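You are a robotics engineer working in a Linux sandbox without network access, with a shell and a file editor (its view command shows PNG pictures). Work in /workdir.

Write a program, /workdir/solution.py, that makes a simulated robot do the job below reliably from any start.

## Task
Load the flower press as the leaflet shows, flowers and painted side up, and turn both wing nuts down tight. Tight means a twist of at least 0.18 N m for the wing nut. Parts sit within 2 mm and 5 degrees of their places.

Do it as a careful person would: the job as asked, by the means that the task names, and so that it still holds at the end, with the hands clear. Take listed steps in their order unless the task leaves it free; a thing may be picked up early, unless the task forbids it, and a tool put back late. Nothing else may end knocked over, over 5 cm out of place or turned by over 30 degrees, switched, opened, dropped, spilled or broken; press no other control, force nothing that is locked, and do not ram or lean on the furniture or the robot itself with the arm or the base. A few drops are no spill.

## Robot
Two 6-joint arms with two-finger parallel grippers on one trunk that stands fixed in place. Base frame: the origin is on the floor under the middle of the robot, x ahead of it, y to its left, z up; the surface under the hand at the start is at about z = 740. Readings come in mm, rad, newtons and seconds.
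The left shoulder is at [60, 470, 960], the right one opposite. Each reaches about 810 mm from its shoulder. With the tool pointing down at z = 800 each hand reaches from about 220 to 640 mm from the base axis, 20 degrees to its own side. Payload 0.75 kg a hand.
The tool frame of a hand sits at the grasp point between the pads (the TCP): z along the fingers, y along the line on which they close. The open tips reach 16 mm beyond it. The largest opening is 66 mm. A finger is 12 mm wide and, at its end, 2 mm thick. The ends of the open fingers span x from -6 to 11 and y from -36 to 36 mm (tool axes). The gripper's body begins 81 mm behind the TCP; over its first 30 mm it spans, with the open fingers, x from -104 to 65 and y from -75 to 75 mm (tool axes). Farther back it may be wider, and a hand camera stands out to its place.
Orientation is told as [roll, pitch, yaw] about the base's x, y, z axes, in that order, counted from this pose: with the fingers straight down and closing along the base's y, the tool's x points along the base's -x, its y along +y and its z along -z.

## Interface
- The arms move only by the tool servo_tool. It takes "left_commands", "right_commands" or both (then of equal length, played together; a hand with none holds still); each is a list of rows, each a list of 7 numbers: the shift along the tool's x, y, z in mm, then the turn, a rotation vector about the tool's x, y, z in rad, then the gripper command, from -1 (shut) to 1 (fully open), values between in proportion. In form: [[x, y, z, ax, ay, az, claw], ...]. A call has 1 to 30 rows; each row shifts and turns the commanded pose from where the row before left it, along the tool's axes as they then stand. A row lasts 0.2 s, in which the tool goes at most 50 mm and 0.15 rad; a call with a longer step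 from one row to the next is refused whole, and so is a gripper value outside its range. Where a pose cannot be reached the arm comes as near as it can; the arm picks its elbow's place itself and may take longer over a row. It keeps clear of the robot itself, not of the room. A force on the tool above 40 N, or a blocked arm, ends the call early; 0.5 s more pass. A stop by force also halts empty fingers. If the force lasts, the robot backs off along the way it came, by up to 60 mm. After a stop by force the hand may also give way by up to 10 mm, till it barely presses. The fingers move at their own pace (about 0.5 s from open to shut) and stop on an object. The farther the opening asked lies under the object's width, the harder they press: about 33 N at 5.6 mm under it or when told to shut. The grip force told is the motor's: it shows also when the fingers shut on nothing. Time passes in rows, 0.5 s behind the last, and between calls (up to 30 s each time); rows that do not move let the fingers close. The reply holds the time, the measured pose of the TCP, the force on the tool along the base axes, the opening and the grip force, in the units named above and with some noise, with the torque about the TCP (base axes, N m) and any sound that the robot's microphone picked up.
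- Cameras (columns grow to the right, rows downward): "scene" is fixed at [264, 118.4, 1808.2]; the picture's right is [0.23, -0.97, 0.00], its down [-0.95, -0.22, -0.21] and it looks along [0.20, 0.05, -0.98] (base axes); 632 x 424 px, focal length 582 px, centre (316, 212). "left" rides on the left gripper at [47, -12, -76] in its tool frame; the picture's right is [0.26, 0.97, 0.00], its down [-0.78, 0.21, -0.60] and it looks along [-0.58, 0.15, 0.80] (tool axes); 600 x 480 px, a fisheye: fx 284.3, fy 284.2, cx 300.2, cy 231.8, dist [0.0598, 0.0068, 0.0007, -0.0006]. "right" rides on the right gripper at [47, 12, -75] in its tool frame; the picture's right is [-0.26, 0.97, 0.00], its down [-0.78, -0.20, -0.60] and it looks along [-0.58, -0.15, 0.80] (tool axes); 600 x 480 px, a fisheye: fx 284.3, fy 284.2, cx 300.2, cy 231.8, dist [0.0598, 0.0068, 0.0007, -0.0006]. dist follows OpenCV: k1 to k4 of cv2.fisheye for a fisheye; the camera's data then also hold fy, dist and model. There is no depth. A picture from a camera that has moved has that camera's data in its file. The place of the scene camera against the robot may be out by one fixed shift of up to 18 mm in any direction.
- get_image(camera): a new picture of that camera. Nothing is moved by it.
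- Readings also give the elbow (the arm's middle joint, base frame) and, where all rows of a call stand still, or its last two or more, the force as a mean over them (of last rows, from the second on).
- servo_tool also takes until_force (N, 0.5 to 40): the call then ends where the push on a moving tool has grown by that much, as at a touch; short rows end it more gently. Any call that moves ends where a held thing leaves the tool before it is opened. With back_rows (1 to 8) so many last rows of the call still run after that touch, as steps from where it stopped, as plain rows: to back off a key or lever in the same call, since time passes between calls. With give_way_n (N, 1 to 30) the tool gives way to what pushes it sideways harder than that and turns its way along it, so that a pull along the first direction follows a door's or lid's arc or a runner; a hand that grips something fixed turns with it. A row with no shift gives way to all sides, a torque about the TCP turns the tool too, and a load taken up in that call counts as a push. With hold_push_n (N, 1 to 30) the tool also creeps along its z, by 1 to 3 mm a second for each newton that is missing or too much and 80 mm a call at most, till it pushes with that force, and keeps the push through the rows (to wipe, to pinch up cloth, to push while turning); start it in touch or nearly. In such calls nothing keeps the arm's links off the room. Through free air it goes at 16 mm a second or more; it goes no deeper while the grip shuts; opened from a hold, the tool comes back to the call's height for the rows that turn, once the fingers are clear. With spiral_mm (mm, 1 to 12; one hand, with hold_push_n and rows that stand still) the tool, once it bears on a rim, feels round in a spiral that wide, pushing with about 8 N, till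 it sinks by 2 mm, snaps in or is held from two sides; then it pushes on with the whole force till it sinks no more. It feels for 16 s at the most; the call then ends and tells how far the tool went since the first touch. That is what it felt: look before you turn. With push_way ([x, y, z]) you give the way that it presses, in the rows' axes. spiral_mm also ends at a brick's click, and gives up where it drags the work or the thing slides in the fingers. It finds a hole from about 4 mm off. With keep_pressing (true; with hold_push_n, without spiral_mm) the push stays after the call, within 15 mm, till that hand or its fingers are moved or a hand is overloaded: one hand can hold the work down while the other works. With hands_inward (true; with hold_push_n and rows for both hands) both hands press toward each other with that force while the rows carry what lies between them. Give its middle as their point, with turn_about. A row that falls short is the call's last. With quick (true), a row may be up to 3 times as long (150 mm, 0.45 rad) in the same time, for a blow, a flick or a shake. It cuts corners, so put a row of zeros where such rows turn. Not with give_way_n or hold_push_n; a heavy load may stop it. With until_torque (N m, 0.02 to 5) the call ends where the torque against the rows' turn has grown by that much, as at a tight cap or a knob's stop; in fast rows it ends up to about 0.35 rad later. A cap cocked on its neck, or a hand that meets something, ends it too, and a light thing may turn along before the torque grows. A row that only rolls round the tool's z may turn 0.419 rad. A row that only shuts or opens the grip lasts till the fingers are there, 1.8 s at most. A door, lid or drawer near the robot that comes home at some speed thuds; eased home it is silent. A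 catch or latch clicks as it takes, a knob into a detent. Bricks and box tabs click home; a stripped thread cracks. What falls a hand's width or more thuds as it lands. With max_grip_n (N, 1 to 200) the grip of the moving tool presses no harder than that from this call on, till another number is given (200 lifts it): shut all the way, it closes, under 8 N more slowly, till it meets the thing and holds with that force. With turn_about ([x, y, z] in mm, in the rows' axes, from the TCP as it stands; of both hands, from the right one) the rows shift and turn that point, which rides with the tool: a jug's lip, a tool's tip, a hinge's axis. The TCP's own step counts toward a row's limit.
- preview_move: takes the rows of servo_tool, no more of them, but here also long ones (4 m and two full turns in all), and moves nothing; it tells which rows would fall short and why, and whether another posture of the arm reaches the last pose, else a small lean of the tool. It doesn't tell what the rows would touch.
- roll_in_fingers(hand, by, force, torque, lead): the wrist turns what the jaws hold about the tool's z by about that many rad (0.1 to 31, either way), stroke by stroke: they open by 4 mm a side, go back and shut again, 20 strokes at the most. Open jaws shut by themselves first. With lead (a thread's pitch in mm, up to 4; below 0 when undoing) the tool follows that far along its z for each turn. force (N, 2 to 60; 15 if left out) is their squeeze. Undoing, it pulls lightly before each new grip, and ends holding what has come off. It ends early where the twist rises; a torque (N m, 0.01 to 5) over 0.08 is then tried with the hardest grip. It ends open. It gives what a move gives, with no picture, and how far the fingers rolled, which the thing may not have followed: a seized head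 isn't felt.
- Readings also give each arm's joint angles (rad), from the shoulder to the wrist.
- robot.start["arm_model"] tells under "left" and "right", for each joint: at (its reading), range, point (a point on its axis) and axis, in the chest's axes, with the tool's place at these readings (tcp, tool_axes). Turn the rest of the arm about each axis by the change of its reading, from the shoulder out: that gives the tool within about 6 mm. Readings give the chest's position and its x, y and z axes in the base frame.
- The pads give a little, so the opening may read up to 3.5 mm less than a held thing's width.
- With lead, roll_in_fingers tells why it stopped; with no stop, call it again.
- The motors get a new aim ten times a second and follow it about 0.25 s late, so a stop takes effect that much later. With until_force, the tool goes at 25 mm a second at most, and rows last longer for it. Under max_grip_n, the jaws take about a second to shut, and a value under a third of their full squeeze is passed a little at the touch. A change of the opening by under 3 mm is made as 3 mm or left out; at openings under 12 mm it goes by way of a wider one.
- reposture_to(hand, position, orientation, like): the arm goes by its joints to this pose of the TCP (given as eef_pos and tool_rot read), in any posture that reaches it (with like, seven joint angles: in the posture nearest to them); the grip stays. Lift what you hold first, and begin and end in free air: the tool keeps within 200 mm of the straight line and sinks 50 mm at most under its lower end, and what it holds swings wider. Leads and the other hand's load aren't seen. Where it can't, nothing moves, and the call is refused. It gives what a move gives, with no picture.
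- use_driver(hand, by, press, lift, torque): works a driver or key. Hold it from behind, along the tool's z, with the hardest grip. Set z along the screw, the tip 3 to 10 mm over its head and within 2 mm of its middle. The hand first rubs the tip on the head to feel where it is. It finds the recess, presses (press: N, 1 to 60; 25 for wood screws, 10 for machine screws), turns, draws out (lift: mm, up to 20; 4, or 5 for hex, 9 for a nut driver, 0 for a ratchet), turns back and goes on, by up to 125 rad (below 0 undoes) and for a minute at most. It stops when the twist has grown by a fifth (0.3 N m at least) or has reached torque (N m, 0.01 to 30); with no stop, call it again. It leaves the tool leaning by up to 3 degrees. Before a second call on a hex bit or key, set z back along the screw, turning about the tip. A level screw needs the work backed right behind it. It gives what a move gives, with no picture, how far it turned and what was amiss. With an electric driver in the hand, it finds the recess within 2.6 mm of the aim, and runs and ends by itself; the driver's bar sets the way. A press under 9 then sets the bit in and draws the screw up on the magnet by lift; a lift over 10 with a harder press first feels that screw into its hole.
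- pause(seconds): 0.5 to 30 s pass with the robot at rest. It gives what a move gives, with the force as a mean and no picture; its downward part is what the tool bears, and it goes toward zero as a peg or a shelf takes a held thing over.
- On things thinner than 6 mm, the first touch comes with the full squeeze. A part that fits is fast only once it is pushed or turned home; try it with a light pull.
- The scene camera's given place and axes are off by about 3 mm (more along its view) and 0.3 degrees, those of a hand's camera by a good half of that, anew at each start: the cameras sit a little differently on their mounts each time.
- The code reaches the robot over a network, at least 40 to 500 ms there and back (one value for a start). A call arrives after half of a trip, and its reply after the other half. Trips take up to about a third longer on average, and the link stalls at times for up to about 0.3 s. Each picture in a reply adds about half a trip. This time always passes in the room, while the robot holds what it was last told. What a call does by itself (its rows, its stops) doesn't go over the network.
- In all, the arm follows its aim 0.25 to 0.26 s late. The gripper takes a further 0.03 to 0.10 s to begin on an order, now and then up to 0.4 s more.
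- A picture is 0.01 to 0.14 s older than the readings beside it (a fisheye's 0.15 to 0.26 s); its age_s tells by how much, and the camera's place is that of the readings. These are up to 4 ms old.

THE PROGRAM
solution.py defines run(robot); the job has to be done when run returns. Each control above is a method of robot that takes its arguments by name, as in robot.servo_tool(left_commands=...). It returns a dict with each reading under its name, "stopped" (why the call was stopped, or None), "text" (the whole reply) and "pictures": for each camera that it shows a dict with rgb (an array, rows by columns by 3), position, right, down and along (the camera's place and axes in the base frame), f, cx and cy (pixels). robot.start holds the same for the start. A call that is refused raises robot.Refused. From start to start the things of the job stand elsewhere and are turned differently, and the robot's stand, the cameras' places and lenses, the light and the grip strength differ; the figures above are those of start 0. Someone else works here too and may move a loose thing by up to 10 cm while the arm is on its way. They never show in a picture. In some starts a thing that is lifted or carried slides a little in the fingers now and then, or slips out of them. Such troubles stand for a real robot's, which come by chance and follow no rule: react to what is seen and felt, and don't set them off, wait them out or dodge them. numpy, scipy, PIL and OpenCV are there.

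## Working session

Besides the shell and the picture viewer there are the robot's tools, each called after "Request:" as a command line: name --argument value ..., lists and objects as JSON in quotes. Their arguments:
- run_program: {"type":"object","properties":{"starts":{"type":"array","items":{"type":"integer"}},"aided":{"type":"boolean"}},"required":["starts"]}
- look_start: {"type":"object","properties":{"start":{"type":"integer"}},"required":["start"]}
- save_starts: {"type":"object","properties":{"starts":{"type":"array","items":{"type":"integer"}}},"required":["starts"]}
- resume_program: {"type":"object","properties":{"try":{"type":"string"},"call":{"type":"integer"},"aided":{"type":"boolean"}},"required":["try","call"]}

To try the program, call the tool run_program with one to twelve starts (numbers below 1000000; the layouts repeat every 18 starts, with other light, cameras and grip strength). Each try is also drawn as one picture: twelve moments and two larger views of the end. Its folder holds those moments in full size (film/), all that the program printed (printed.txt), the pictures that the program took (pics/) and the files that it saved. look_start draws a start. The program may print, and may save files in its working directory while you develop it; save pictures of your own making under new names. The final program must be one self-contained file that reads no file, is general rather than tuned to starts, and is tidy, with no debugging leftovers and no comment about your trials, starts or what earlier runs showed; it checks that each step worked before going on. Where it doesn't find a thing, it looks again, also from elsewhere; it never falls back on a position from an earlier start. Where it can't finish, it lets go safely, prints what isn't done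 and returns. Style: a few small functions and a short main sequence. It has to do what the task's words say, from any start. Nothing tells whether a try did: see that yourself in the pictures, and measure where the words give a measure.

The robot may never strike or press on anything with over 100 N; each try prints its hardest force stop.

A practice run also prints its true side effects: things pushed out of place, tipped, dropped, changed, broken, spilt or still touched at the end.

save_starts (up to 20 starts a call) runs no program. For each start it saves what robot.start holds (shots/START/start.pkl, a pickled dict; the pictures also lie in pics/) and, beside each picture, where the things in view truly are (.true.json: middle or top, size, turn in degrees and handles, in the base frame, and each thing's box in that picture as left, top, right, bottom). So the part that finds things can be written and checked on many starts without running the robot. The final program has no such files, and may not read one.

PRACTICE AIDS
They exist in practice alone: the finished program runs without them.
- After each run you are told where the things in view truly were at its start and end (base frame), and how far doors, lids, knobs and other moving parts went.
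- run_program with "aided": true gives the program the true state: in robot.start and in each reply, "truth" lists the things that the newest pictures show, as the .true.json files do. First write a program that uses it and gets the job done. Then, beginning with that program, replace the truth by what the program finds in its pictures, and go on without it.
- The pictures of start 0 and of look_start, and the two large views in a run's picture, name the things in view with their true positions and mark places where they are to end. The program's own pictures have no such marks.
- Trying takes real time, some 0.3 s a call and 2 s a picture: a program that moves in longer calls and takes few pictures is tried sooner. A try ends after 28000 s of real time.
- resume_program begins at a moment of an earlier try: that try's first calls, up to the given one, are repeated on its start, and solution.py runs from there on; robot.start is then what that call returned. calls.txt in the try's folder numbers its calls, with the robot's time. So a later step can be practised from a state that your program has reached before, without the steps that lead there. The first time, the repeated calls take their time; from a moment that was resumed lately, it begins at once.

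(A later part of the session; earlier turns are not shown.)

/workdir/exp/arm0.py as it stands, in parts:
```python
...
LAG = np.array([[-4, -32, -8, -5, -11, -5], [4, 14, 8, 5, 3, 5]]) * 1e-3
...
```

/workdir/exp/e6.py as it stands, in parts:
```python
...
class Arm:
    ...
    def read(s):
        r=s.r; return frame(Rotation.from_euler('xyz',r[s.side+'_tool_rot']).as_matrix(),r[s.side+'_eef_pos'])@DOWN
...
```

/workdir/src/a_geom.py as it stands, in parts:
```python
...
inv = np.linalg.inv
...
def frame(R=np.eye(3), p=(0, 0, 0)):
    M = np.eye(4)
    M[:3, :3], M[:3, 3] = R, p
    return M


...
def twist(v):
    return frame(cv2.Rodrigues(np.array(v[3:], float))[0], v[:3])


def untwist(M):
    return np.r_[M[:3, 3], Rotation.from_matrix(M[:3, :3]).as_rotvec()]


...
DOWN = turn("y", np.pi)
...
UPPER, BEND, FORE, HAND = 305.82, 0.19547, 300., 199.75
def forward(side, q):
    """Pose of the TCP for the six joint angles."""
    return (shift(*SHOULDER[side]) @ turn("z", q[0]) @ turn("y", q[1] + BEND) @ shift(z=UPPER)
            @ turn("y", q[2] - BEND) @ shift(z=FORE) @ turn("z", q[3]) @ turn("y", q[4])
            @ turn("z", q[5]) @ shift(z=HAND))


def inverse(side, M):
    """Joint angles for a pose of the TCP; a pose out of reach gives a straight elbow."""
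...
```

Request:
run_program --starts '[0,3,5,6,9,12,13,15]' --aided true

```text
start 0: the program ran to its end; ended at 186 s after 121 calls; force stops 0; side effects: none; picture: runs/009_start0/film.png
truly, at the start (base frame, mm): press base middle [584.0, 164.0, 771.0], turned 34.0 degrees; cardboard pad middle [456.0, 318.0, 756.0], turned 6.0 degrees; daisy blotter middle [526.0, -84.0, 755.0], turned -1.0 degrees; cardboard pad middle [527.0, -169.0, 756.0], turned -2.0 degrees; violet blotter middle [437.0, 572.0, 755.0], turned 6.0 degrees; cardboard pad middle [450.0, 403.0, 756.0], turned 5.0 degrees; fern blotter middle [526.0, 1.0, 755.0], turned 0.0 degrees; cardboard pad middle [444.0, 488.0, 756.0], turned 3.0 degrees; painted board middle [408.0, -216.0, 754.0], turned 172.0 degrees; washer middle [438.0, 198.0, 755.0], turned -88.0 degrees; washer middle [343.0, 98.0, 755.0], turned -95.0 degrees; wing nut middle [428.0, 77.0, 747.0], turned 176.0 degrees; wing nut middle [306.0, -7.0, 747.0], turned 52.0 degrees; washer rest middle [341.0, 76.0, 747.0], turned -95.0 degrees; washer rest middle [437.0, 220.0, 747.0], turned -88.0 degrees; drying rest middle [527.0, -126.0, 747.0], turned -89.0 degrees
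truly, at the end (base frame, mm): press base middle [584.0, 164.0, 771.0], turned 34.0 degrees; cardboard pad middle [456.0, 318.0, 756.0], turned 6.0 degrees; daisy blotter middle [526.0, -84.0, 755.0], turned -1.0 degrees; cardboard pad middle [527.0, -169.0, 756.0], turned -2.0 degrees; violet blotter middle [437.0, 572.0, 755.0], turned 6.0 degrees; cardboard pad middle [450.0, 403.0, 756.0], turned 5.0 degrees; fern blotter middle [526.0, 1.0, 755.0], turned 0.0 degrees; cardboard pad middle [444.0, 488.0, 756.0], turned 3.0 degrees; painted board middle [408.0, -216.0, 754.0], turned 172.0 degrees; washer middle [438.0, 198.0, 755.0], turned -88.0 degrees; washer middle [343.0, 98.0, 755.0], turned -95.0 degrees; wing nut middle [428.0, 77.0, 747.0], turned 176.0 degrees; wing nut middle [306.0, -7.0, 747.0], turned 52.0 degrees; drying rest middle [447.0, 445.0, 747.0], turned -86.0 degrees; washer rest middle [437.0, 220.0, 747.0], turned -88.0 degrees; drying rest middle [527.0, -126.0, 747.0], turned -89.0 degrees

start 3: the program ran to its end; ended at 201 s after 121 calls; force stops 0; side effects: none; picture: runs/009_start3/film.png
truly, at the start (base frame, mm): press base middle [552.0, 28.0, 771.0], turned 5.0 degrees; cardboard pad middle [580.0, 191.0, 756.0], turned 21.0 degrees; daisy blotter middle [567.0, -189.0, 755.0], turned -8.0 degrees; cardboard pad middle [558.0, -273.0, 756.0], turned -7.0 degrees; violet blotter middle [498.0, 432.0, 755.0], turned 21.0 degrees; cardboard pad middle [552.0, 271.0, 756.0], turned 20.0 degrees; fern blotter middle [576.0, -105.0, 755.0], turned -7.0 degrees; cardboard pad middle [525.0, 352.0, 756.0], turned 18.0 degrees; painted board middle [603.0, -342.0, 760.0], turned -176.0 degrees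; washer middle [340.0, -30.0, 755.0], turned -73.0 degrees; washer middle [400.0, -24.0, 755.0], turned -90.0 degrees; wing nut middle [393.0, 263.0, 747.0], turned -164.0 degrees; wing nut middle [321.0, 210.0, 747.0], turned 139.0 degrees; washer rest middle [400.0, -46.0, 747.0], turned -90.0 degrees; washer rest middle [333.0, -9.0, 747.0], turned -73.0 degrees; drying rest middle [563.0, -231.0, 747.0], turned -96.0 degrees
truly, at the end (base frame, mm): press base middle [552.0, 28.0, 771.0], turned 5.0 degrees; cardboard pad middle [580.0, 191.0, 756.0], turned 21.0 degrees; daisy blotter middle [567.0, -189.0, 755.0], turned -8.0 degrees; cardboard pad middle [558.0, -273.0, 756.0], turned -7.0 degrees; violet blotter middle [498.0, 432.0, 755.0], turned 21.0 degrees; cardboard pad middle [552.0, 271.0, 756.0], turned 20.0 degrees; fern blotter middle [576.0, -105.0, 755.0], turned -7.0 degrees; cardboard pad middle [525.0, 352.0, 756.0], turned 18.0 degrees; painted board middle [603.0, -342.0, 760.0], turned -176.0 degrees; washer middle [340.0, -30.0, 755.0], turned -73.0 degrees; washer middle [400.0, -24.0, 755.0], turned -90.0 degrees; wing nut middle [393.0, 263.0, 747.0], turned -164.0 degrees; wing nut middle [321.0, 210.0, 747.0], turned 139.0 degrees; drying rest middle [539.0, 311.0, 747.0], turned -71.0 degrees; drying rest middle [563.0, -231.0, 747.0], turned -96.0 degrees

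start 5: the program ran to its end; ended at 200 s after 121 calls; force stops 0; side effects: none; picture: runs/009_start5/film.png
truly, at the start (base frame, mm): press base middle [493.0, 27.0, 771.0], turned 103.0 degrees; cardboard pad middle [532.0, 181.0, 756.0], turned -8.0 degrees; daisy blotter middle [498.0, -259.0, 755.0], turned -3.0 degrees; cardboard pad middle [497.0, -344.0, 756.0], turned -4.0 degrees; violet blotter middle [577.0, 432.0, 755.0], turned -8.0 degrees; cardboard pad middle [547.0, 265.0, 756.0], turned -9.0 degrees; fern blotter middle [499.0, -174.0, 755.0], turned -2.0 degrees; cardboard pad middle [562.0, 349.0, 756.0], turned -11.0 degrees; painted board middle [426.0, -465.0, 758.0], turned 51.0 degrees; washer middle [371.0, 49.0, 755.0], turned -115.0 degrees; washer middle [389.0, -65.0, 755.0], turned -75.0 degrees; wing nut middle [294.0, 264.0, 747.0], turned 12.0 degrees; wing nut middle [537.0, -99.0, 747.0], turned 92.0 degrees; washer rest middle [381.0, 69.0, 747.0], turned -115.0 degrees; washer rest middle [395.0, -86.0, 747.0], turned -75.0 degrees; drying rest middle [497.0, -301.0, 747.0], turned -91.0 degrees
truly, at the end (base frame, mm): press base middle [493.0, 27.0, 771.0], turned 103.0 degrees; cardboard pad middle [532.0, 181.0, 756.0], turned -8.0 degrees; daisy blotter middle [498.0, -259.0, 755.0], turned -3.0 degrees; cardboard pad middle [497.0, -344.0, 756.0], turned -4.0 degrees; violet blotter middle [577.0, 432.0, 755.0], turned -8.0 degrees; cardboard pad middle [547.0, 265.0, 756.0], turned -9.0 degrees; fern blotter middle [499.0, -174.0, 755.0], turned -2.0 degrees; cardboard pad middle [562.0, 349.0, 756.0], turned -11.0 degrees; painted board middle [426.0, -465.0, 758.0], turned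 51.0 degrees; washer middle [371.0, 49.0, 755.0], turned -115.0 degrees; washer middle [389.0, -65.0, 755.0], turned -75.0 degrees; wing nut middle [294.0, 264.0, 747.0], turned 12.0 degrees; wing nut middle [537.0, -99.0, 747.0], turned 92.0 degrees; drying rest middle [497.0, -301.0, 747.0], turned -91.0 degrees; drying rest middle [554.0, 306.0, 747.0], turned -100.0 degrees; washer rest middle [395.0, -86.0, 747.0], turned -75.0 degrees

start 6: the program ran to its end; ended at 185 s after 121 calls; force stops 0; side effects: none; picture: runs/009_start6/film.png
truly, at the start (base frame, mm): press base middle [615.0, 98.0, 771.0], turned -138.0 degrees; cardboard pad middle [506.0, 333.0, 756.0], turned -14.0 degrees; daisy blotter middle [561.0, -158.0, 755.0], turned -7.0 degrees; cardboard pad middle [554.0, -243.0, 756.0], turned -8.0 degrees; violet blotter middle [577.0, 578.0, 755.0], turned -14.0 degrees; cardboard pad middle [530.0, 415.0, 756.0], turned -15.0 degrees; fern blotter middle [568.0, -74.0, 755.0], turned -6.0 degrees; cardboard pad middle [553.0, 497.0, 756.0], turned -17.0 degrees; painted board middle [530.0, -357.0, 758.0], turned -123.0 degrees; washer middle [481.0, 147.0, 755.0], turned -94.0 degrees; washer middle [457.0, 49.0, 755.0], turned -85.0 degrees; wing nut middle [408.0, 95.0, 747.0], turned 90.0 degrees; wing nut middle [386.0, 4.0, 747.0], turned 156.0 degrees; washer rest middle [483.0, 169.0, 747.0], turned -94.0 degrees; drying rest middle [557.0, -200.0, 747.0], turned -95.0 degrees; washer rest middle [459.0, 27.0, 747.0], turned -85.0 degrees
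truly, at the end (base frame, mm): press base middle [615.0, 98.0, 771.0], turned -138.0 degrees; cardboard pad middle [506.0, 333.0, 756.0], turned -14.0 degrees; daisy blotter middle [561.0, -158.0, 755.0], turned -7.0 degrees; cardboard pad middle [554.0, -243.0, 756.0], turned -8.0 degrees; violet blotter middle [577.0, 578.0, 755.0], turned -14.0 degrees; cardboard pad middle [530.0, 415.0, 756.0], turned -15.0 degrees; fern blotter middle [568.0, -74.0, 755.0], turned -6.0 degrees; cardboard pad middle [553.0, 497.0, 756.0], turned -17.0 degrees; painted board middle [530.0, -357.0, 758.0], turned -123.0 degrees; washer middle [481.0, 147.0, 755.0], turned -94.0 degrees; washer middle [457.0, 49.0, 755.0], turned -85.0 degrees; wing nut middle [408.0, 95.0, 747.0], turned 90.0 degrees; wing nut middle [386.0, 4.0, 747.0], turned 156.0 degrees; drying rest middle [541.0, 455.0, 747.0], turned -106.0 degrees; washer rest middle [483.0, 169.0, 747.0], turned -94.0 degrees; drying rest middle [557.0, -200.0, 747.0], turned -95.0 degrees

start 9: the program ran to its end; ended at 195 s after 121 calls; force stops 0; side effects: none; picture: runs/009_start9/film.png
truly, at the start (base frame, mm): press base middle [466.0, 6.0, 771.0], turned -88.0 degrees; cardboard pad middle [589.0, 221.0, 756.0], turned 22.0 degrees; daisy blotter middle [572.0, -242.0, 755.0], turned 10.0 degrees; cardboard pad middle [590.0, -325.0, 756.0], turned 9.0 degrees; violet blotter middle [500.0, 460.0, 755.0], turned 22.0 degrees; cardboard pad middle [560.0, 301.0, 756.0], turned 21.0 degrees; fern blotter middle [554.0, -159.0, 755.0], turned 11.0 degrees; cardboard pad middle [530.0, 380.0, 756.0], turned 19.0 degrees; painted board middle [356.0, -419.0, 746.0], turned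 12.0 degrees; washer middle [349.0, 40.0, 755.0], turned -62.0 degrees; washer middle [361.0, -30.0, 755.0], turned -88.0 degrees; wing nut middle [587.0, -53.0, 747.0], turned -81.0 degrees; wing nut middle [390.0, 131.0, 747.0], turned -7.0 degrees; washer rest middle [339.0, 60.0, 747.0], turned -62.0 degrees; drying rest middle [581.0, -283.0, 747.0], turned -78.0 degrees; washer rest middle [361.0, -52.0, 747.0], turned -88.0 degrees
truly, at the end (base frame, mm): press base middle [466.0, 6.0, 771.0], turned -88.0 degrees; cardboard pad middle [589.0, 221.0, 756.0], turned 22.0 degrees; daisy blotter middle [572.0, -242.0, 755.0], turned 10.0 degrees; cardboard pad middle [590.0, -325.0, 756.0], turned 9.0 degrees; violet blotter middle [500.0, 460.0, 755.0], turned 22.0 degrees; cardboard pad middle [560.0, 301.0, 756.0], turned 21.0 degrees; fern blotter middle [554.0, -159.0, 755.0], turned 11.0 degrees; cardboard pad middle [530.0, 380.0, 756.0], turned 19.0 degrees; painted board middle [356.0, -419.0, 746.0], turned 12.0 degrees; washer middle [349.0, 40.0, 755.0], turned -62.0 degrees; washer middle [361.0, -30.0, 755.0], turned -88.0 degrees; wing nut middle [587.0, -53.0, 747.0], turned -81.0 degrees; wing nut middle [390.0, 131.0, 747.0], turned -7.0 degrees; drying rest middle [545.0, 340.0, 747.0], turned -70.0 degrees; drying rest middle [581.0, -283.0, 747.0], turned -78.0 degrees

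start 12: the program ran to its end; ended at 195 s after 121 calls; force stops 0; side effects: none; picture: runs/009_start12/film.png
truly, at the start (base frame, mm): press base middle [620.0, 113.0, 771.0], turned -118.0 degrees; cardboard pad middle [543.0, 304.0, 756.0], turned 4.0 degrees; daisy blotter middle [580.0, -173.0, 755.0], turned -14.0 degrees; cardboard pad middle [563.0, -256.0, 756.0], turned -15.0 degrees; violet blotter middle [535.0, 559.0, 755.0], turned 4.0 degrees; cardboard pad middle [540.0, 389.0, 756.0], turned 3.0 degrees; fern blotter middle [598.0, -90.0, 755.0], turned -13.0 degrees; cardboard pad middle [538.0, 474.0, 756.0], turned 1.0 degrees; painted board middle [723.0, -349.0, 746.0], turned 175.0 degrees; washer middle [392.0, 67.0, 755.0], turned -86.0 degrees; washer middle [484.0, 97.0, 755.0], turned -68.0 degrees; wing nut middle [360.0, -21.0, 747.0], turned -144.0 degrees; wing nut middle [419.0, 293.0, 747.0], turned 120.0 degrees; washer rest middle [390.0, 88.0, 747.0], turned -86.0 degrees; washer rest middle [493.0, 77.0, 747.0], turned -68.0 degrees; drying rest middle [539.0, 431.0, 747.0], turned -88.0 degrees
truly, at the end (base frame, mm): press base middle [620.0, 113.0, 771.0], turned -118.0 degrees; cardboard pad middle [543.0, 304.0, 756.0], turned 4.0 degrees; daisy blotter middle [580.0, -173.0, 755.0], turned -14.0 degrees; cardboard pad middle [563.0, -256.0, 756.0], turned -15.0 degrees; violet blotter middle [535.0, 559.0, 755.0], turned 4.0 degrees; cardboard pad middle [540.0, 389.0, 756.0], turned 3.0 degrees; fern blotter middle [598.0, -90.0, 755.0], turned -13.0 degrees; cardboard pad middle [538.0, 474.0, 756.0], turned 1.0 degrees; painted board middle [723.0, -349.0, 746.0], turned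 175.0 degrees; washer middle [392.0, 67.0, 755.0], turned -86.0 degrees; washer middle [484.0, 97.0, 755.0], turned -68.0 degrees; wing nut middle [360.0, -21.0, 747.0], turned -144.0 degrees; wing nut middle [419.0, 293.0, 747.0], turned 120.0 degrees; drying rest middle [539.0, 431.0, 747.0], turned -88.0 degrees; drying rest middle [571.0, -214.0, 747.0], turned -102.0 degrees; washer rest middle [390.0, 88.0, 747.0], turned -86.0 degrees

start 13: the program ran to its end; ended at 187 s after 121 calls; force stops 0; side effects: none; picture: runs/009_start13/film.png
truly, at the start (base frame, mm): press base middle [646.0, 124.0, 771.0], turned -100.0 degrees; cardboard pad middle [586.0, 295.0, 756.0], turned -6.0 degrees; daisy blotter middle [572.0, -146.0, 755.0], turned 9.0 degrees; cardboard pad middle [588.0, -230.0, 756.0], turned 8.0 degrees; violet blotter middle [620.0, 548.0, 755.0], turned -6.0 degrees; cardboard pad middle [598.0, 380.0, 756.0], turned -7.0 degrees; fern blotter middle [556.0, -63.0, 755.0], turned 10.0 degrees; cardboard pad middle [609.0, 464.0, 756.0], turned -9.0 degrees; painted board middle [624.0, -435.0, 746.0], turned -157.0 degrees; washer middle [534.0, 101.0, 755.0], turned -108.0 degrees; washer middle [395.0, 105.0, 755.0], turned -63.0 degrees; wing nut middle [414.0, 279.0, 747.0], turned 93.0 degrees; wing nut middle [312.0, 94.0, 747.0], turned 77.0 degrees; washer rest middle [405.0, 85.0, 747.0], turned -63.0 degrees; drying rest middle [580.0, -188.0, 747.0], turned -79.0 degrees; washer rest middle [540.0, 122.0, 747.0], turned -108.0 degrees
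truly, at the end (base frame, mm): press base middle [646.0, 124.0, 771.0], turned -100.0 degrees; cardboard pad middle [586.0, 295.0, 756.0], turned -6.0 degrees; daisy blotter middle [572.0, -146.0, 755.0], turned 9.0 degrees; cardboard pad middle [588.0, -230.0, 756.0], turned 8.0 degrees; violet blotter middle [620.0, 548.0, 755.0], turned -6.0 degrees; cardboard pad middle [598.0, 380.0, 756.0], turned -7.0 degrees; fern blotter middle [556.0, -63.0, 755.0], turned 10.0 degrees; cardboard pad middle [609.0, 464.0, 756.0], turned -9.0 degrees; painted board middle [624.0, -435.0, 746.0], turned -157.0 degrees; washer middle [534.0, 101.0, 755.0], turned -108.0 degrees; washer middle [395.0, 105.0, 755.0], turned -63.0 degrees; wing nut middle [414.0, 279.0, 747.0], turned 93.0 degrees; wing nut middle [312.0, 94.0, 747.0], turned 77.0 degrees; drying rest middle [603.0, 421.0, 747.0], turned -98.0 degrees; drying rest middle [580.0, -188.0, 747.0], turned -79.0 degrees; washer rest middle [405.0, 85.0, 747.0], turned -63.0 degrees

start 15: the program ran to its end; ended at 198 s after 121 calls; force stops 0; side effects: none; picture: runs/009_start15/film.png
truly, at the start (base frame, mm): press base middle [524.0, 101.0, 771.0], turned 16.0 degrees; cardboard pad middle [494.0, 282.0, 756.0], turned -4.0 degrees; daisy blotter middle [434.0, -136.0, 755.0], turned -20.0 degrees; cardboard pad middle [407.0, -217.0, 756.0], turned -21.0 degrees; violet blotter middle [520.0, 536.0, 755.0], turned -4.0 degrees; cardboard pad middle [503.0, 367.0, 756.0], turned -5.0 degrees; fern blotter middle [461.0, -55.0, 755.0], turned -19.0 degrees; cardboard pad middle [511.0, 451.0, 756.0], turned -7.0 degrees; painted board middle [314.0, -111.0, 746.0], turned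 67.0 degrees; washer middle [339.0, 146.0, 755.0], turned -86.0 degrees; washer middle [398.0, 80.0, 755.0], turned -88.0 degrees; wing nut middle [329.0, 367.0, 747.0], turned -119.0 degrees; wing nut middle [412.0, 189.0, 747.0], turned -45.0 degrees; drying rest middle [421.0, -176.0, 747.0], turned -108.0 degrees; washer rest middle [338.0, 168.0, 747.0], turned -86.0 degrees; washer rest middle [398.0, 58.0, 747.0], turned -88.0 degrees
truly, at the end (base frame, mm): press base middle [524.0, 101.0, 771.0], turned 16.0 degrees; cardboard pad middle [494.0, 282.0, 756.0], turned -4.0 degrees; daisy blotter middle [434.0, -136.0, 755.0], turned -20.0 degrees; cardboard pad middle [407.0, -217.0, 756.0], turned -21.0 degrees; violet blotter middle [520.0, 536.0, 755.0], turned -4.0 degrees; cardboard pad middle [503.0, 367.0, 756.0], turned -5.0 degrees; fern blotter middle [461.0, -55.0, 755.0], turned -19.0 degrees; cardboard pad middle [511.0, 451.0, 756.0], turned -7.0 degrees; painted board middle [314.0, -111.0, 746.0], turned 67.0 degrees; washer middle [339.0, 146.0, 755.0], turned -86.0 degrees; washer middle [398.0, 80.0, 755.0], turned -88.0 degrees; wing nut middle [329.0, 367.0, 747.0], turned -119.0 degrees; wing nut middle [412.0, 189.0, 747.0], turned -45.0 degrees; drying rest middle [507.0, 409.0, 747.0], turned -96.0 degrees; drying rest middle [421.0, -176.0, 747.0], turned -108.0 degrees; washer rest middle [338.0, 168.0, 747.0], turned -86.0 degrees
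```

```bash
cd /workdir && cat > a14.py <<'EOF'
import pickle,glob,numpy as np
np.set_printoptions(precision=1,suppress=True,linewidth=200)
G=[];P={}
for f in sorted(glob.glob('runs/009*/log.pkl')):
    for e in pickle.load(open(f,'rb')):
        if e[0]=='go': G.append(np.r_[e[3]-e[2],e[4]-e[3]])
        if e[0]=='pulse': P.setdefault(f[5:-8]+e[1],[]).append(np.r_[e[2],e[3],e[4]])
G=np.array(G)*1e3
for j in range(6):
    for s in(1,-1):
        m=G[:,j]*s>30;print(j,s,m.sum(),np.percentile(G[m,6+j],[5,25,50,75,95]))
for k in list(P)[:16:3]:
    A=np.array(P[k]);print(k)
    for j in(0,3,4,5):
        print(' j',j,' | '.join(' '.join('%.0f'%(v*1e3) for v in A[i:i+9,7+j]) for i in range(0,36,9)))
EOF
python a14.py
```

```text
0 1 88 [-1.1  0.5  2.5  4.5 13.1]
0 -1 88 [-11.7  -3.   -1.2   0.2   2.8]
1 1 107 [-1.7  3.2  5.9  9.2 14.8]
1 -1 100 [-20.3 -13.1  -6.7   0.1   5.2]
2 1 113 [-4.3  1.7  4.1  5.9 10.1]
2 -1 93 [-19.4  -9.2  -3.    1.9   7.7]
3 1 56 [-20.5  -8.9   8.8  12.8  20.4]
3 -1 56 [-26.2 -19.7 -14.7   0.6   8.2]
4 1 90 [-8.  -3.9 -1.   4.  10.5]
4 -1 111 [-11.6  -8.   -4.7  -2.5   2.1]
5 1 93 [-11.9  -3.2  -0.5   7.1  18.5]
5 -1 82 [-14.3  -1.6   1.2   8.   19.5]
009_start0left
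 j 0 0 -0 1 0 1 1 1 2 5 | 0 0 -0 -0 -1 -2 -2 -3 -0 | 1 1 2 0 1 2 -0 1 -1 | -1 0 -1 -2 -4 -2 -2 -3 -4
 j 3 1 2 3 4 4 4 3 6 4 | -2 -0 2 0 1 3 1 2 -1 | 0 4 4 3 5 6 5 8 8 | 3 -1 2 1 1 2 0 4 2
 j 4 1 -0 6 5 1 4 8 1 -1 | -5 -3 -1 -2 0 -4 -1 -3 -6 | 5 7 4 3 1 1 4 4 4 | -1 -3 -3 -4 -6 -6 -9 -8 -2
 j 5 -0 1 0 -2 0 -3 2 2 3 | 1 0 -1 -2 -4 -4 -2 -2 -0 | -1 0 1 -3 -1 -2 -3 -1 -5 | -2 -1 -2 -3 -5 -3 -3 -6 -4
009_start12right
 j 0 1 -0 0 -0 0 1 1 1 -0 | -1 -0 -0 -1 1 -1 -1 -2 -0 | -0 0 -1 1 1 1 1 3 1 | -1 -1 -0 -0 -2 -4 -3 -4 -2
 j 3 -5 -4 -4 -4 -5 -5 -2 -4 -3 | -3 -5 -8 -7 -11 -10 -11 -10 -10 | -5 -4 -2 -3 -3 -2 -1 -4 -1 | -4 -8 -7 -6 -9 -10 -10 -7 -7
 j 4 0 -3 -3 -1 -1 0 -1 -0 4 | -2 -1 -2 -2 -7 -5 -4 -8 -5 | -3 -2 -1 3 -3 -2 6 3 5 | -8 -7 -9 -7 -7 -1 -4 -7 -7
 j 5 1 -0 2 1 3 2 3 3 4 | -1 0 2 -1 1 -0 1 2 -1 | 2 1 0 0 2 4 1 4 1 | -2 2 0 -0 -0 0 0 0 -4
009_start15left
 j 0 0 1 0 1 2 4 2 3 2 | 0 -0 1 -1 -3 -0 -1 -2 -2 | 1 -0 2 1 1 2 3 4 4 | -1 0 0 -0 -2 -5 -3 -2 -3
 j 3 3 4 6 8 6 2 6 5 8 | 1 1 2 2 3 4 -2 5 0 | 5 6 5 7 9 8 6 8 7 | -1 -0 1 4 4 3 2 6 3
 j 4 6 2 2 0 3 1 0 3 3 | -2 3 -3 -2 -5 -4 -5 -7 -5 | 2 2 1 -2 3 11 3 5 4 | -3 0 -4 -5 -5 1 -5 -6 -3
 j 5 -3 1 -3 -0 1 1 -0 1 -0 | 1 -2 -8 -5 -6 -8 -5 -10 -2 | 0 -1 2 0 0 -1 1 3 2 | -1 0 -3 -0 -7 -6 -6 -6 -4
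009_start3right
 j 0 1 0 -0 2 -1 -0 -0 1 3 | -1 -0 0 -0 -0 -1 -0 -2 -1 | -1 -0 1 2 2 4 2 6 6 | -1 0 -0 -2 -2 0 -2 -0 -0
 j 3 -7 -4 -2 -7 -3 -4 -2 0 -4 | -5 -5 -6 -6 -6 -7 -10 -5 -7 | -5 -2 -5 -5 -1 0 -2 -6 -5 | -2 -11 -7 -8 -7 -8 -7 -7 -8
 j 4 -2 2 -1 -3 -1 -1 -1 3 1 | -2 -2 -3 -2 -7 -4 -6 -6 -7 | -3 -0 1 -2 -1 1 -2 -2 -3 | -11 -5 -8 -6 -5 -4 -6 -5 -3
 j 5 -0 2 1 3 2 -0 1 3 8 | 0 -2 2 1 -0 0 1 -1 -2 | 2 -1 2 3 1 4 1 10 9 | -3 3 1 -1 2 3 2 4 2
009_start6left
 j 0 -0 -1 0 1 0 1 3 -0 3 | 0 -0 -0 -0 -1 -1 -1 -1 -2 | 1 1 2 1 1 2 3 3 5 | -1 0 -1 -1 -1 -3 -5 -3 -3
 j 3 8 10 7 6 9 7 8 10 8 | 7 7 9 7 8 1 8 7 7 | 8 8 9 7 14 8 12 7 4 | 6 6 7 8 5 7 5 1 2
 j 4 -1 -2 1 5 -1 3 -2 4 6 | -3 1 -4 -1 -3 -5 -8 -4 -3 | -1 5 1 0 5 4 6 4 9 | -4 -4 -9 -12 -3 -6 -7 -5 -5
 j 5 -2 -3 0 1 -1 0 6 -0 5 | -2 -2 -4 -3 -5 -2 -4 -6 -2 | -1 -0 0 3 1 2 -4 5 3 | -2 -5 -5 -7 -1 -5 -4 -5 -5
009_start9right
 j 0 -1 -0 -1 1 -1 1 1 1 2 | -2 -0 -2 -1 -1 -2 -5 -3 -5 | -1 -0 -1 1 1 1 2 3 2 | -3 -3 -3 -3 -5 -3 0 -2 -4
 j 3 -8 -11 -7 -14 -11 -10 -10 -14 -14 | -12 -11 -13 -14 -16 -17 -14 -17 -18 | -7 -5 -13 -16 -7 -13 -14 -12 -12 | -8 -12 -13 -14 -15 -15 -17 -10 -11
 j 4 -0 -2 1 2 2 -2 0 -4 -1 | -3 0 2 -6 -9 -6 -9 -2 -1 | -1 -1 3 6 3 -1 8 14 6 | 0 -0 -5 -5 -4 -2 -1 1 2
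 j 5 3 1 -0 5 2 5 6 10 10 | 2 1 1 4 6 2 -2 2 2 | -0 1 6 7 8 5 10 8 6 | -3 3 1 1 3 3 4 -2 -4
```

```bash
cd /workdir && cat > a15.py <<'EOF'
import pickle,glob
exec(open('src/a_geom.py').read());exec(open('exp/arm0.py').read())
np.set_printoptions(precision=2,suppress=True,linewidth=200)
def lever(side,q,fn):
    return np.array([(fn(q+e*1e-4)-fn(q))/1e-4 for e in np.eye(6)])
R=[]
for f in sorted(glob.glob('runs/009*/log.pkl')):
    for e in pickle.load(open(f,'rb')):
        if e[0]!='go': continue
        _,side,a,g,q=e
        lag=np.where(g>a,LAG[1],LAG[0])-(q-g)
        F=lambda q:forward(side,q)
        hz=lever(side,g,lambda q:F(q)[2,2]);hx=lever(side,g,lambda q:F(q)[2,0]);hw=lever(side,g,lambda q:(F(q)[2,3]-HAND*F(q)[2,2])/600)
        he=lever(side,g,lambda q:np.cos(q[1]+BEND))
        R.append((f[5:-8]+side,g-a,lag*1e3,hz,hx,hw,he))
ids=np.array([r[0] for r in R]);D,L,HZ,HX,HW,HE=[np.array([r[i] for r in R]) for i in range(1,7)]
for j in range(6):
    m=np.abs(D[:,j])>.04;s=np.sign(D[:,j])
    X=np.c_[s,HZ[:,j],HX[:,j],HW[:,j],HE[:,j]];c=np.linalg.lstsq(X[m],L[m,j],rcond=None)[0]
    g=X[:,1:]@c[1:];X2=np.c_[X,s*np.abs(g)];c2=np.linalg.lstsq(X2[m],L[m,j],rcond=None)[0];r=L[:,j]-X2@c2
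    print(j,c,(L[:,j]-X@c)[m].std().round(1),c2,r[m].std().round(1))
    o=[]
    for i in sorted(set(ids)):
        k=m&(ids==i);X3=np.c_[s,g,s*0+1][k];c3=np.linalg.lstsq(X3,L[k,j],rcond=None)[0];o.append(np.r_[c3,(L[k,j]-X3@c3).std()])
    o=np.array(o);print('   per arm: band,gain,offset,res  mean',o.mean(0),'std',o.std(0))
EOF
python a15.py
```

```text
0 [1.14 0.   0.   0.   0.  ] 4.2 [1.14 0.   0.   0.   0.   0.  ] 4.2
   per arm: band,gain,offset,res  mean [ 1.31  0.   -0.65  3.43] std [0.82 0.   2.01 1.01]
1 [17.49  4.51  1.97  5.29 11.22] 4.7 [14.43  0.01  0.65  4.71 11.74  0.4 ] 4.4
   per arm: band,gain,offset,res  mean [17.41  0.96 -0.27  3.73] std [1.59 0.23 2.72 0.67]
2 [ 3.87  7.94 -4.52 -7.39  0.  ] 6.7 [ 5.48  8.83 -5.35 -8.48  0.   -0.95] 6.6
   per arm: band,gain,offset,res  mean [ 3.95  0.92 -0.05  5.17] std [2.1  0.72 2.95 1.67]
3 [ 9.67e-01 -2.40e+01 -1.03e+01 -2.55e+12  0.00e+00] 11.4 [-1.08e+00 -1.02e+02 -3.50e+01 -6.66e+12  0.00e+00  3.05e+00] 10.0
   per arm: band,gain,offset,res  mean [-0.34  0.24  2.69  6.68] std [ 1.19  0.38 10.02  1.41]
4 [ 4.48e+00  2.56e+00 -5.59e-01  9.29e+11  0.00e+00] 5.2 [ 4.64e+00  2.55e+00 -5.80e-01  1.33e+12  0.00e+00 -3.85e-01] 5.2
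   per arm: band,gain,offset,res  mean [ 4.38 -3.45 -2.55  4.1 ] std [1.45 6.24 3.02 0.81]
5 [    5.27     0.   50000.42     0.       0.  ] 9.2 [    4.35    -0.   73548.43     0.       0.       2.56] 9.1
   per arm: band,gain,offset,res  mean [ 3.16  0.43 -2.    6.85] std [0.89 1.92 6.01 1.92]
```

```bash
cd /workdir && cat > a16.py <<'EOF'
import pickle,glob
exec(open('src/a_geom.py').read());exec(open('exp/arm0.py').read())
for f in ['runs/009_start6/log.pkl','runs/009_start9/log.pkl']:
  for sd in('left','right'):
    print(f,sd)
    for e in pickle.load(open(f,'rb')):
        if e[0]!='go' or e[1]!=sd: continue
        _,side,a,g,q=e
        ff=lambda v,w=5:' '.join('%*.0f'%(w,x) for x in v)
        print(ff((g-a)*100,4),'| g',ff(g*100,4),'| err',ff((q-g)*1e3,4))
EOF
python a16.py | head -42; sed -n 1,6p runs/009_start6/calls.txt | cut -c1-300
```

```text
runs/009_start6/log.pkl left
  76  -58   80   -0  -24   76 | g    0  -23  216    0  121    0 | err   12  -24   10  -21  -11   18
  -1    7    6    2  -10   -2 | g    0  -19  223    0  110    0 | err    5    0    5  -16   -9   10
  -1   66  -89    2   24   -1 | g    0   47  134    0  133    0 | err    4    2   10  -16   -7    8
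 -70   20  -36    2   15  -70 | g  -69   68   99    0  148  -69 | err    1   -1   11    0   -7   -1
 -32  -35   58   -0  -23  -32 | g -101   32  157    0  125 -101 | err   -2  -12    9    6  -11   -3
  99   24  -15   -1   -7  252 | g   -3   55  144   -0  116  150 | err   -1    8    2  -21   -5    9
  22  -18   39  -47  -37  -17 | g   18   37  183  -49   78  134 | err    4   -1    2  -28   -0   22
 -22   10   -8   52   -6 -136 | g   -3   47  175   -0   72    0 | err    0    9   -2  -24   -4   17
  13   34  -85  -16   95  -68 | g   10   82   89  -19  167  -67 | err    4   18  -12  -15    5    4
 -32  -26   56   52  -49 -116 | g  -22   57  144   32  119 -182 | err    2   -7    3  -18  -12   14
  43  -17   48 -102  -51   19 | g   21   40  192  -71   66 -162 | err   -0   -3    5  -35   -2   28
-137   24  -52   75   44  201 | g -115   63  141   -0  110   42 | err   -2    8   -4   10   -0   -4
 115  -87   78  -27   15  -36 | g    0  -23  216    0  121    0 | err   15  -19    3  -21   -5   20
runs/009_start6/log.pkl right
 -78  -65   83    0  -19  -78 | g    0  -23  216    0  121    0 | err  -10  -11    1   19   -9  -21
   1    5    7   -2  -10    2 | g    0  -19  223    0  110    0 | err   -8   -4   10   14  -13  -14
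   1   66  -90   -1   24    1 | g    0   47  134    0  133    0 | err   -1    0   10   19   -6   -3
  69   21  -36   -2   15   70 | g   69   68   99   -0  148   69 | err    3    0   -5   -3    5    1
  32  -35   59    0  -24   32 | g  101   32  157   -0  125  101 | err    5  -15    8   -3   -7    6
 -46   54  -70    0   17 -252 | g   56   85   88    0  141 -150 | err   -1    8   -8    3    1   -1
 -17  -17   40   39  -43   34 | g   39   69  128   40   98 -116 | err   -3    0    2   12   -4   -8
  17   11  -14  -41    3  117 | g   56   80  114   -0  101    0 | err    0   -0    2    6   -0   -5
 -13   13  -46   18   76   69 | g   43   93   68   19  177   69 | err   -0    3   -3    9   -1    2
  29   -7   22  -50  -35  103 | g   72   87   90  -30  141  172 | err   -1    2   -4    6   -4   -2
 -35  -19   51   85  -58   16 | g   37   68  140   55   83  188 | err    0   -1    2   10   -6    0
  79   -4    1  -56   28 -230 | g  115   63  141    0  110  -42 | err    4   -3    7  -12   -3    4
-121  -85   69   34   20   22 | g    0  -23  216    0  121    0 | err  -13  -21    3   17    1  -16
runs/009_start9/log.pkl left
  93  -65  100    0  -36   93 | g    0  -23  216    0  121    0 | err    6  -15    7  -15  -11    9
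  -1    6    6    2  -10   -1 | g    0  -19  223    0  110    0 | err    3    3    3  -19   -4   11
  -0   65  -89    2   24   -1 | g    0   47  134    0  133    0 | err    4   10    3  -17   -3    6
 -70   20  -36    2   15  -70 | g  -69   68   99    0  148  -69 | err    1    4   -4   -6    4    1
 -32  -36   59    1  -24  -32 | g -101   32  157    0  125 -101 | err   -1   -8   -1    3   -5   -2
  75   30  -25   -0   -3  252 | g  -26   61  132   -0  121  150 | err    2    6    3  -19   -8    8
  20  -19   42  -45  -39  -21 | g   -6   43  174  -47   81  130 | err    2    3    3  -21   -2   10
 -21    9   -9   49   -4 -131 | g  -26   52  165    0   77   -0 | err    0    3    3  -15   -4    8
  13   41  -98  -17  101  -70 | g  -14   93   67  -19  177  -69 | err    2    4   13  -15  -10   -2
 -31  -30   64   52  -53 -110 | g  -44   64  132   32  123 -180 | err    3    1   -0  -13   -9    5
  41  -19   51  -98  -54   12 | g   -3   44  184  -68   68 -167 | err    2   -2    5  -20    1    9
-112   19  -43   70   41  208 | g -115   63  141   -0  110   42 | err   -2   -0    1    8   -2   -3
 115  -86   88  -16    9  -38 | g    0  -23  216    0  121    0 | err   11  -17    7  -18   -7   10
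1 3.8 s servo_tool
2 7.8 s servo_tool
3 7.9 s get_image
4 9.7 s servo_tool
5 9.8 s get_image
6 12.8 s servo_tool
```

```bash
cd /workdir && cat > a15.py <<'EOF'
import pickle,glob
from scipy.optimize import least_squares
exec(open('src/a_geom.py').read());exec(open('exp/arm0.py').read())
np.set_printoptions(precision=1,suppress=True,linewidth=200)
def lever(q,fn): return np.array([(fn(q+e*1e-4)-fn(q))/1e-4 for e in np.eye(6)])
R=[];A0={}
for f in sorted(glob.glob('runs/009*/log.pkl')):
    for e in pickle.load(open(f,'rb')):
        if e[0]!='go': continue
        _,side,a,g,q=e;k=f[5:-8]+side
        F=lambda q:forward(side,q);S=A0.setdefault(k,F(a))
        JE=np.array([(inverse(side,S@twist(e*1e-4)@inv(S)@F(g))-g)/1e-4 for e in np.diag([1,1,1,.001,.001,.001])]).T
        lag=np.where(g>a,LAG[1],LAG[0])-(q-g)
        H=np.array([lever(g,fn) for fn in(lambda q:F(q)[2,2],lambda q:F(q)[2,0],lambda q:np.cos(q[1]+q[2]),lambda q:np.cos(q[1]+BEND))]).T
        H[np.abs(H)<1e-3]=0
        R.append((k,g-a,lag*1e3,H,JE*1e3))
ids=list(A0);n=len(ids);X=[];Y=[];J=[]
for k,d,lag,H,JE in R:
    for j in range(6):
        if abs(d[j])<.04: continue
        x=np.zeros(30+6*n);x[5*j]=np.sign(d[j]);x[5*j+1:5*j+5]=H[j];i=ids.index(k);x[30+6*i:36+6*i]=-JE[j]
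        X.append(x);Y.append(lag[j]);J.append(j)
X,Y,J=map(np.array,(X,Y,J));c=np.linalg.solve(X.T@X+.01*np.eye(X.shape[1]),X.T@Y);r=Y-X@c
print(c[:30].reshape(6,5));print([r[J==j].std().round(1) for j in range(6)])
for i,k in enumerate(ids[:8]): print(k,c[30+6*i:36+6*i],untwist(inv(A0[k])@frame(DOWN[:3,:3],A0[k][:3,3]))[3:]*1e3)
EOF
python a15.py
```

```text
[[ 3.   0.   0.   0.   0. ]
 [18.3  9.4  0.9 13.3 18.3]
 [ 5.9  3.4 -0.2  4.8  0. ]
 [ 3.2 10.5 -0.3  0.   0. ]
 [ 4.5  4.6 -0.8  0.   0. ]
 [ 3.9  0.   0.   0.   0. ]]
[np.float64(2.0), np.float64(4.0), np.float64(4.7), np.float64(2.1), np.float64(3.7), np.float64(3.2)]
009_start0left [  0.2  -0.1  -8.9  16.7 -12.3   0.1] [10. -7. -2.]
009_start0right [  0.8  -0.4  -8.3 -18.5  -8.3   0.6] [-11.  -5.   0.]
009_start12left [ -0.3   0.1  -8.2  13.8 -16.7  -1.3] [ 7. -7. -2.]
009_start12right [ -0.5  -0.2  -8.7 -15.7 -12.7   0. ] [-7. -5.  0.]
009_start13left [  1.    1.5  -7.1  16.9 -11.8  -0.7] [ 9. -7. -2.]
009_start13right [ -0.2   0.1  -9.8 -17.7 -14.8  -2.3] [-9. -5.  0.]
009_start15left [-0.3  0.7 -7.9 17.6 -9.9 -3.4] [ 9. -4. -0.]
009_start15right [  0.3  -0.4  -9.3 -18.1 -13.3   2.7] [-11.  -9.   2.]
```

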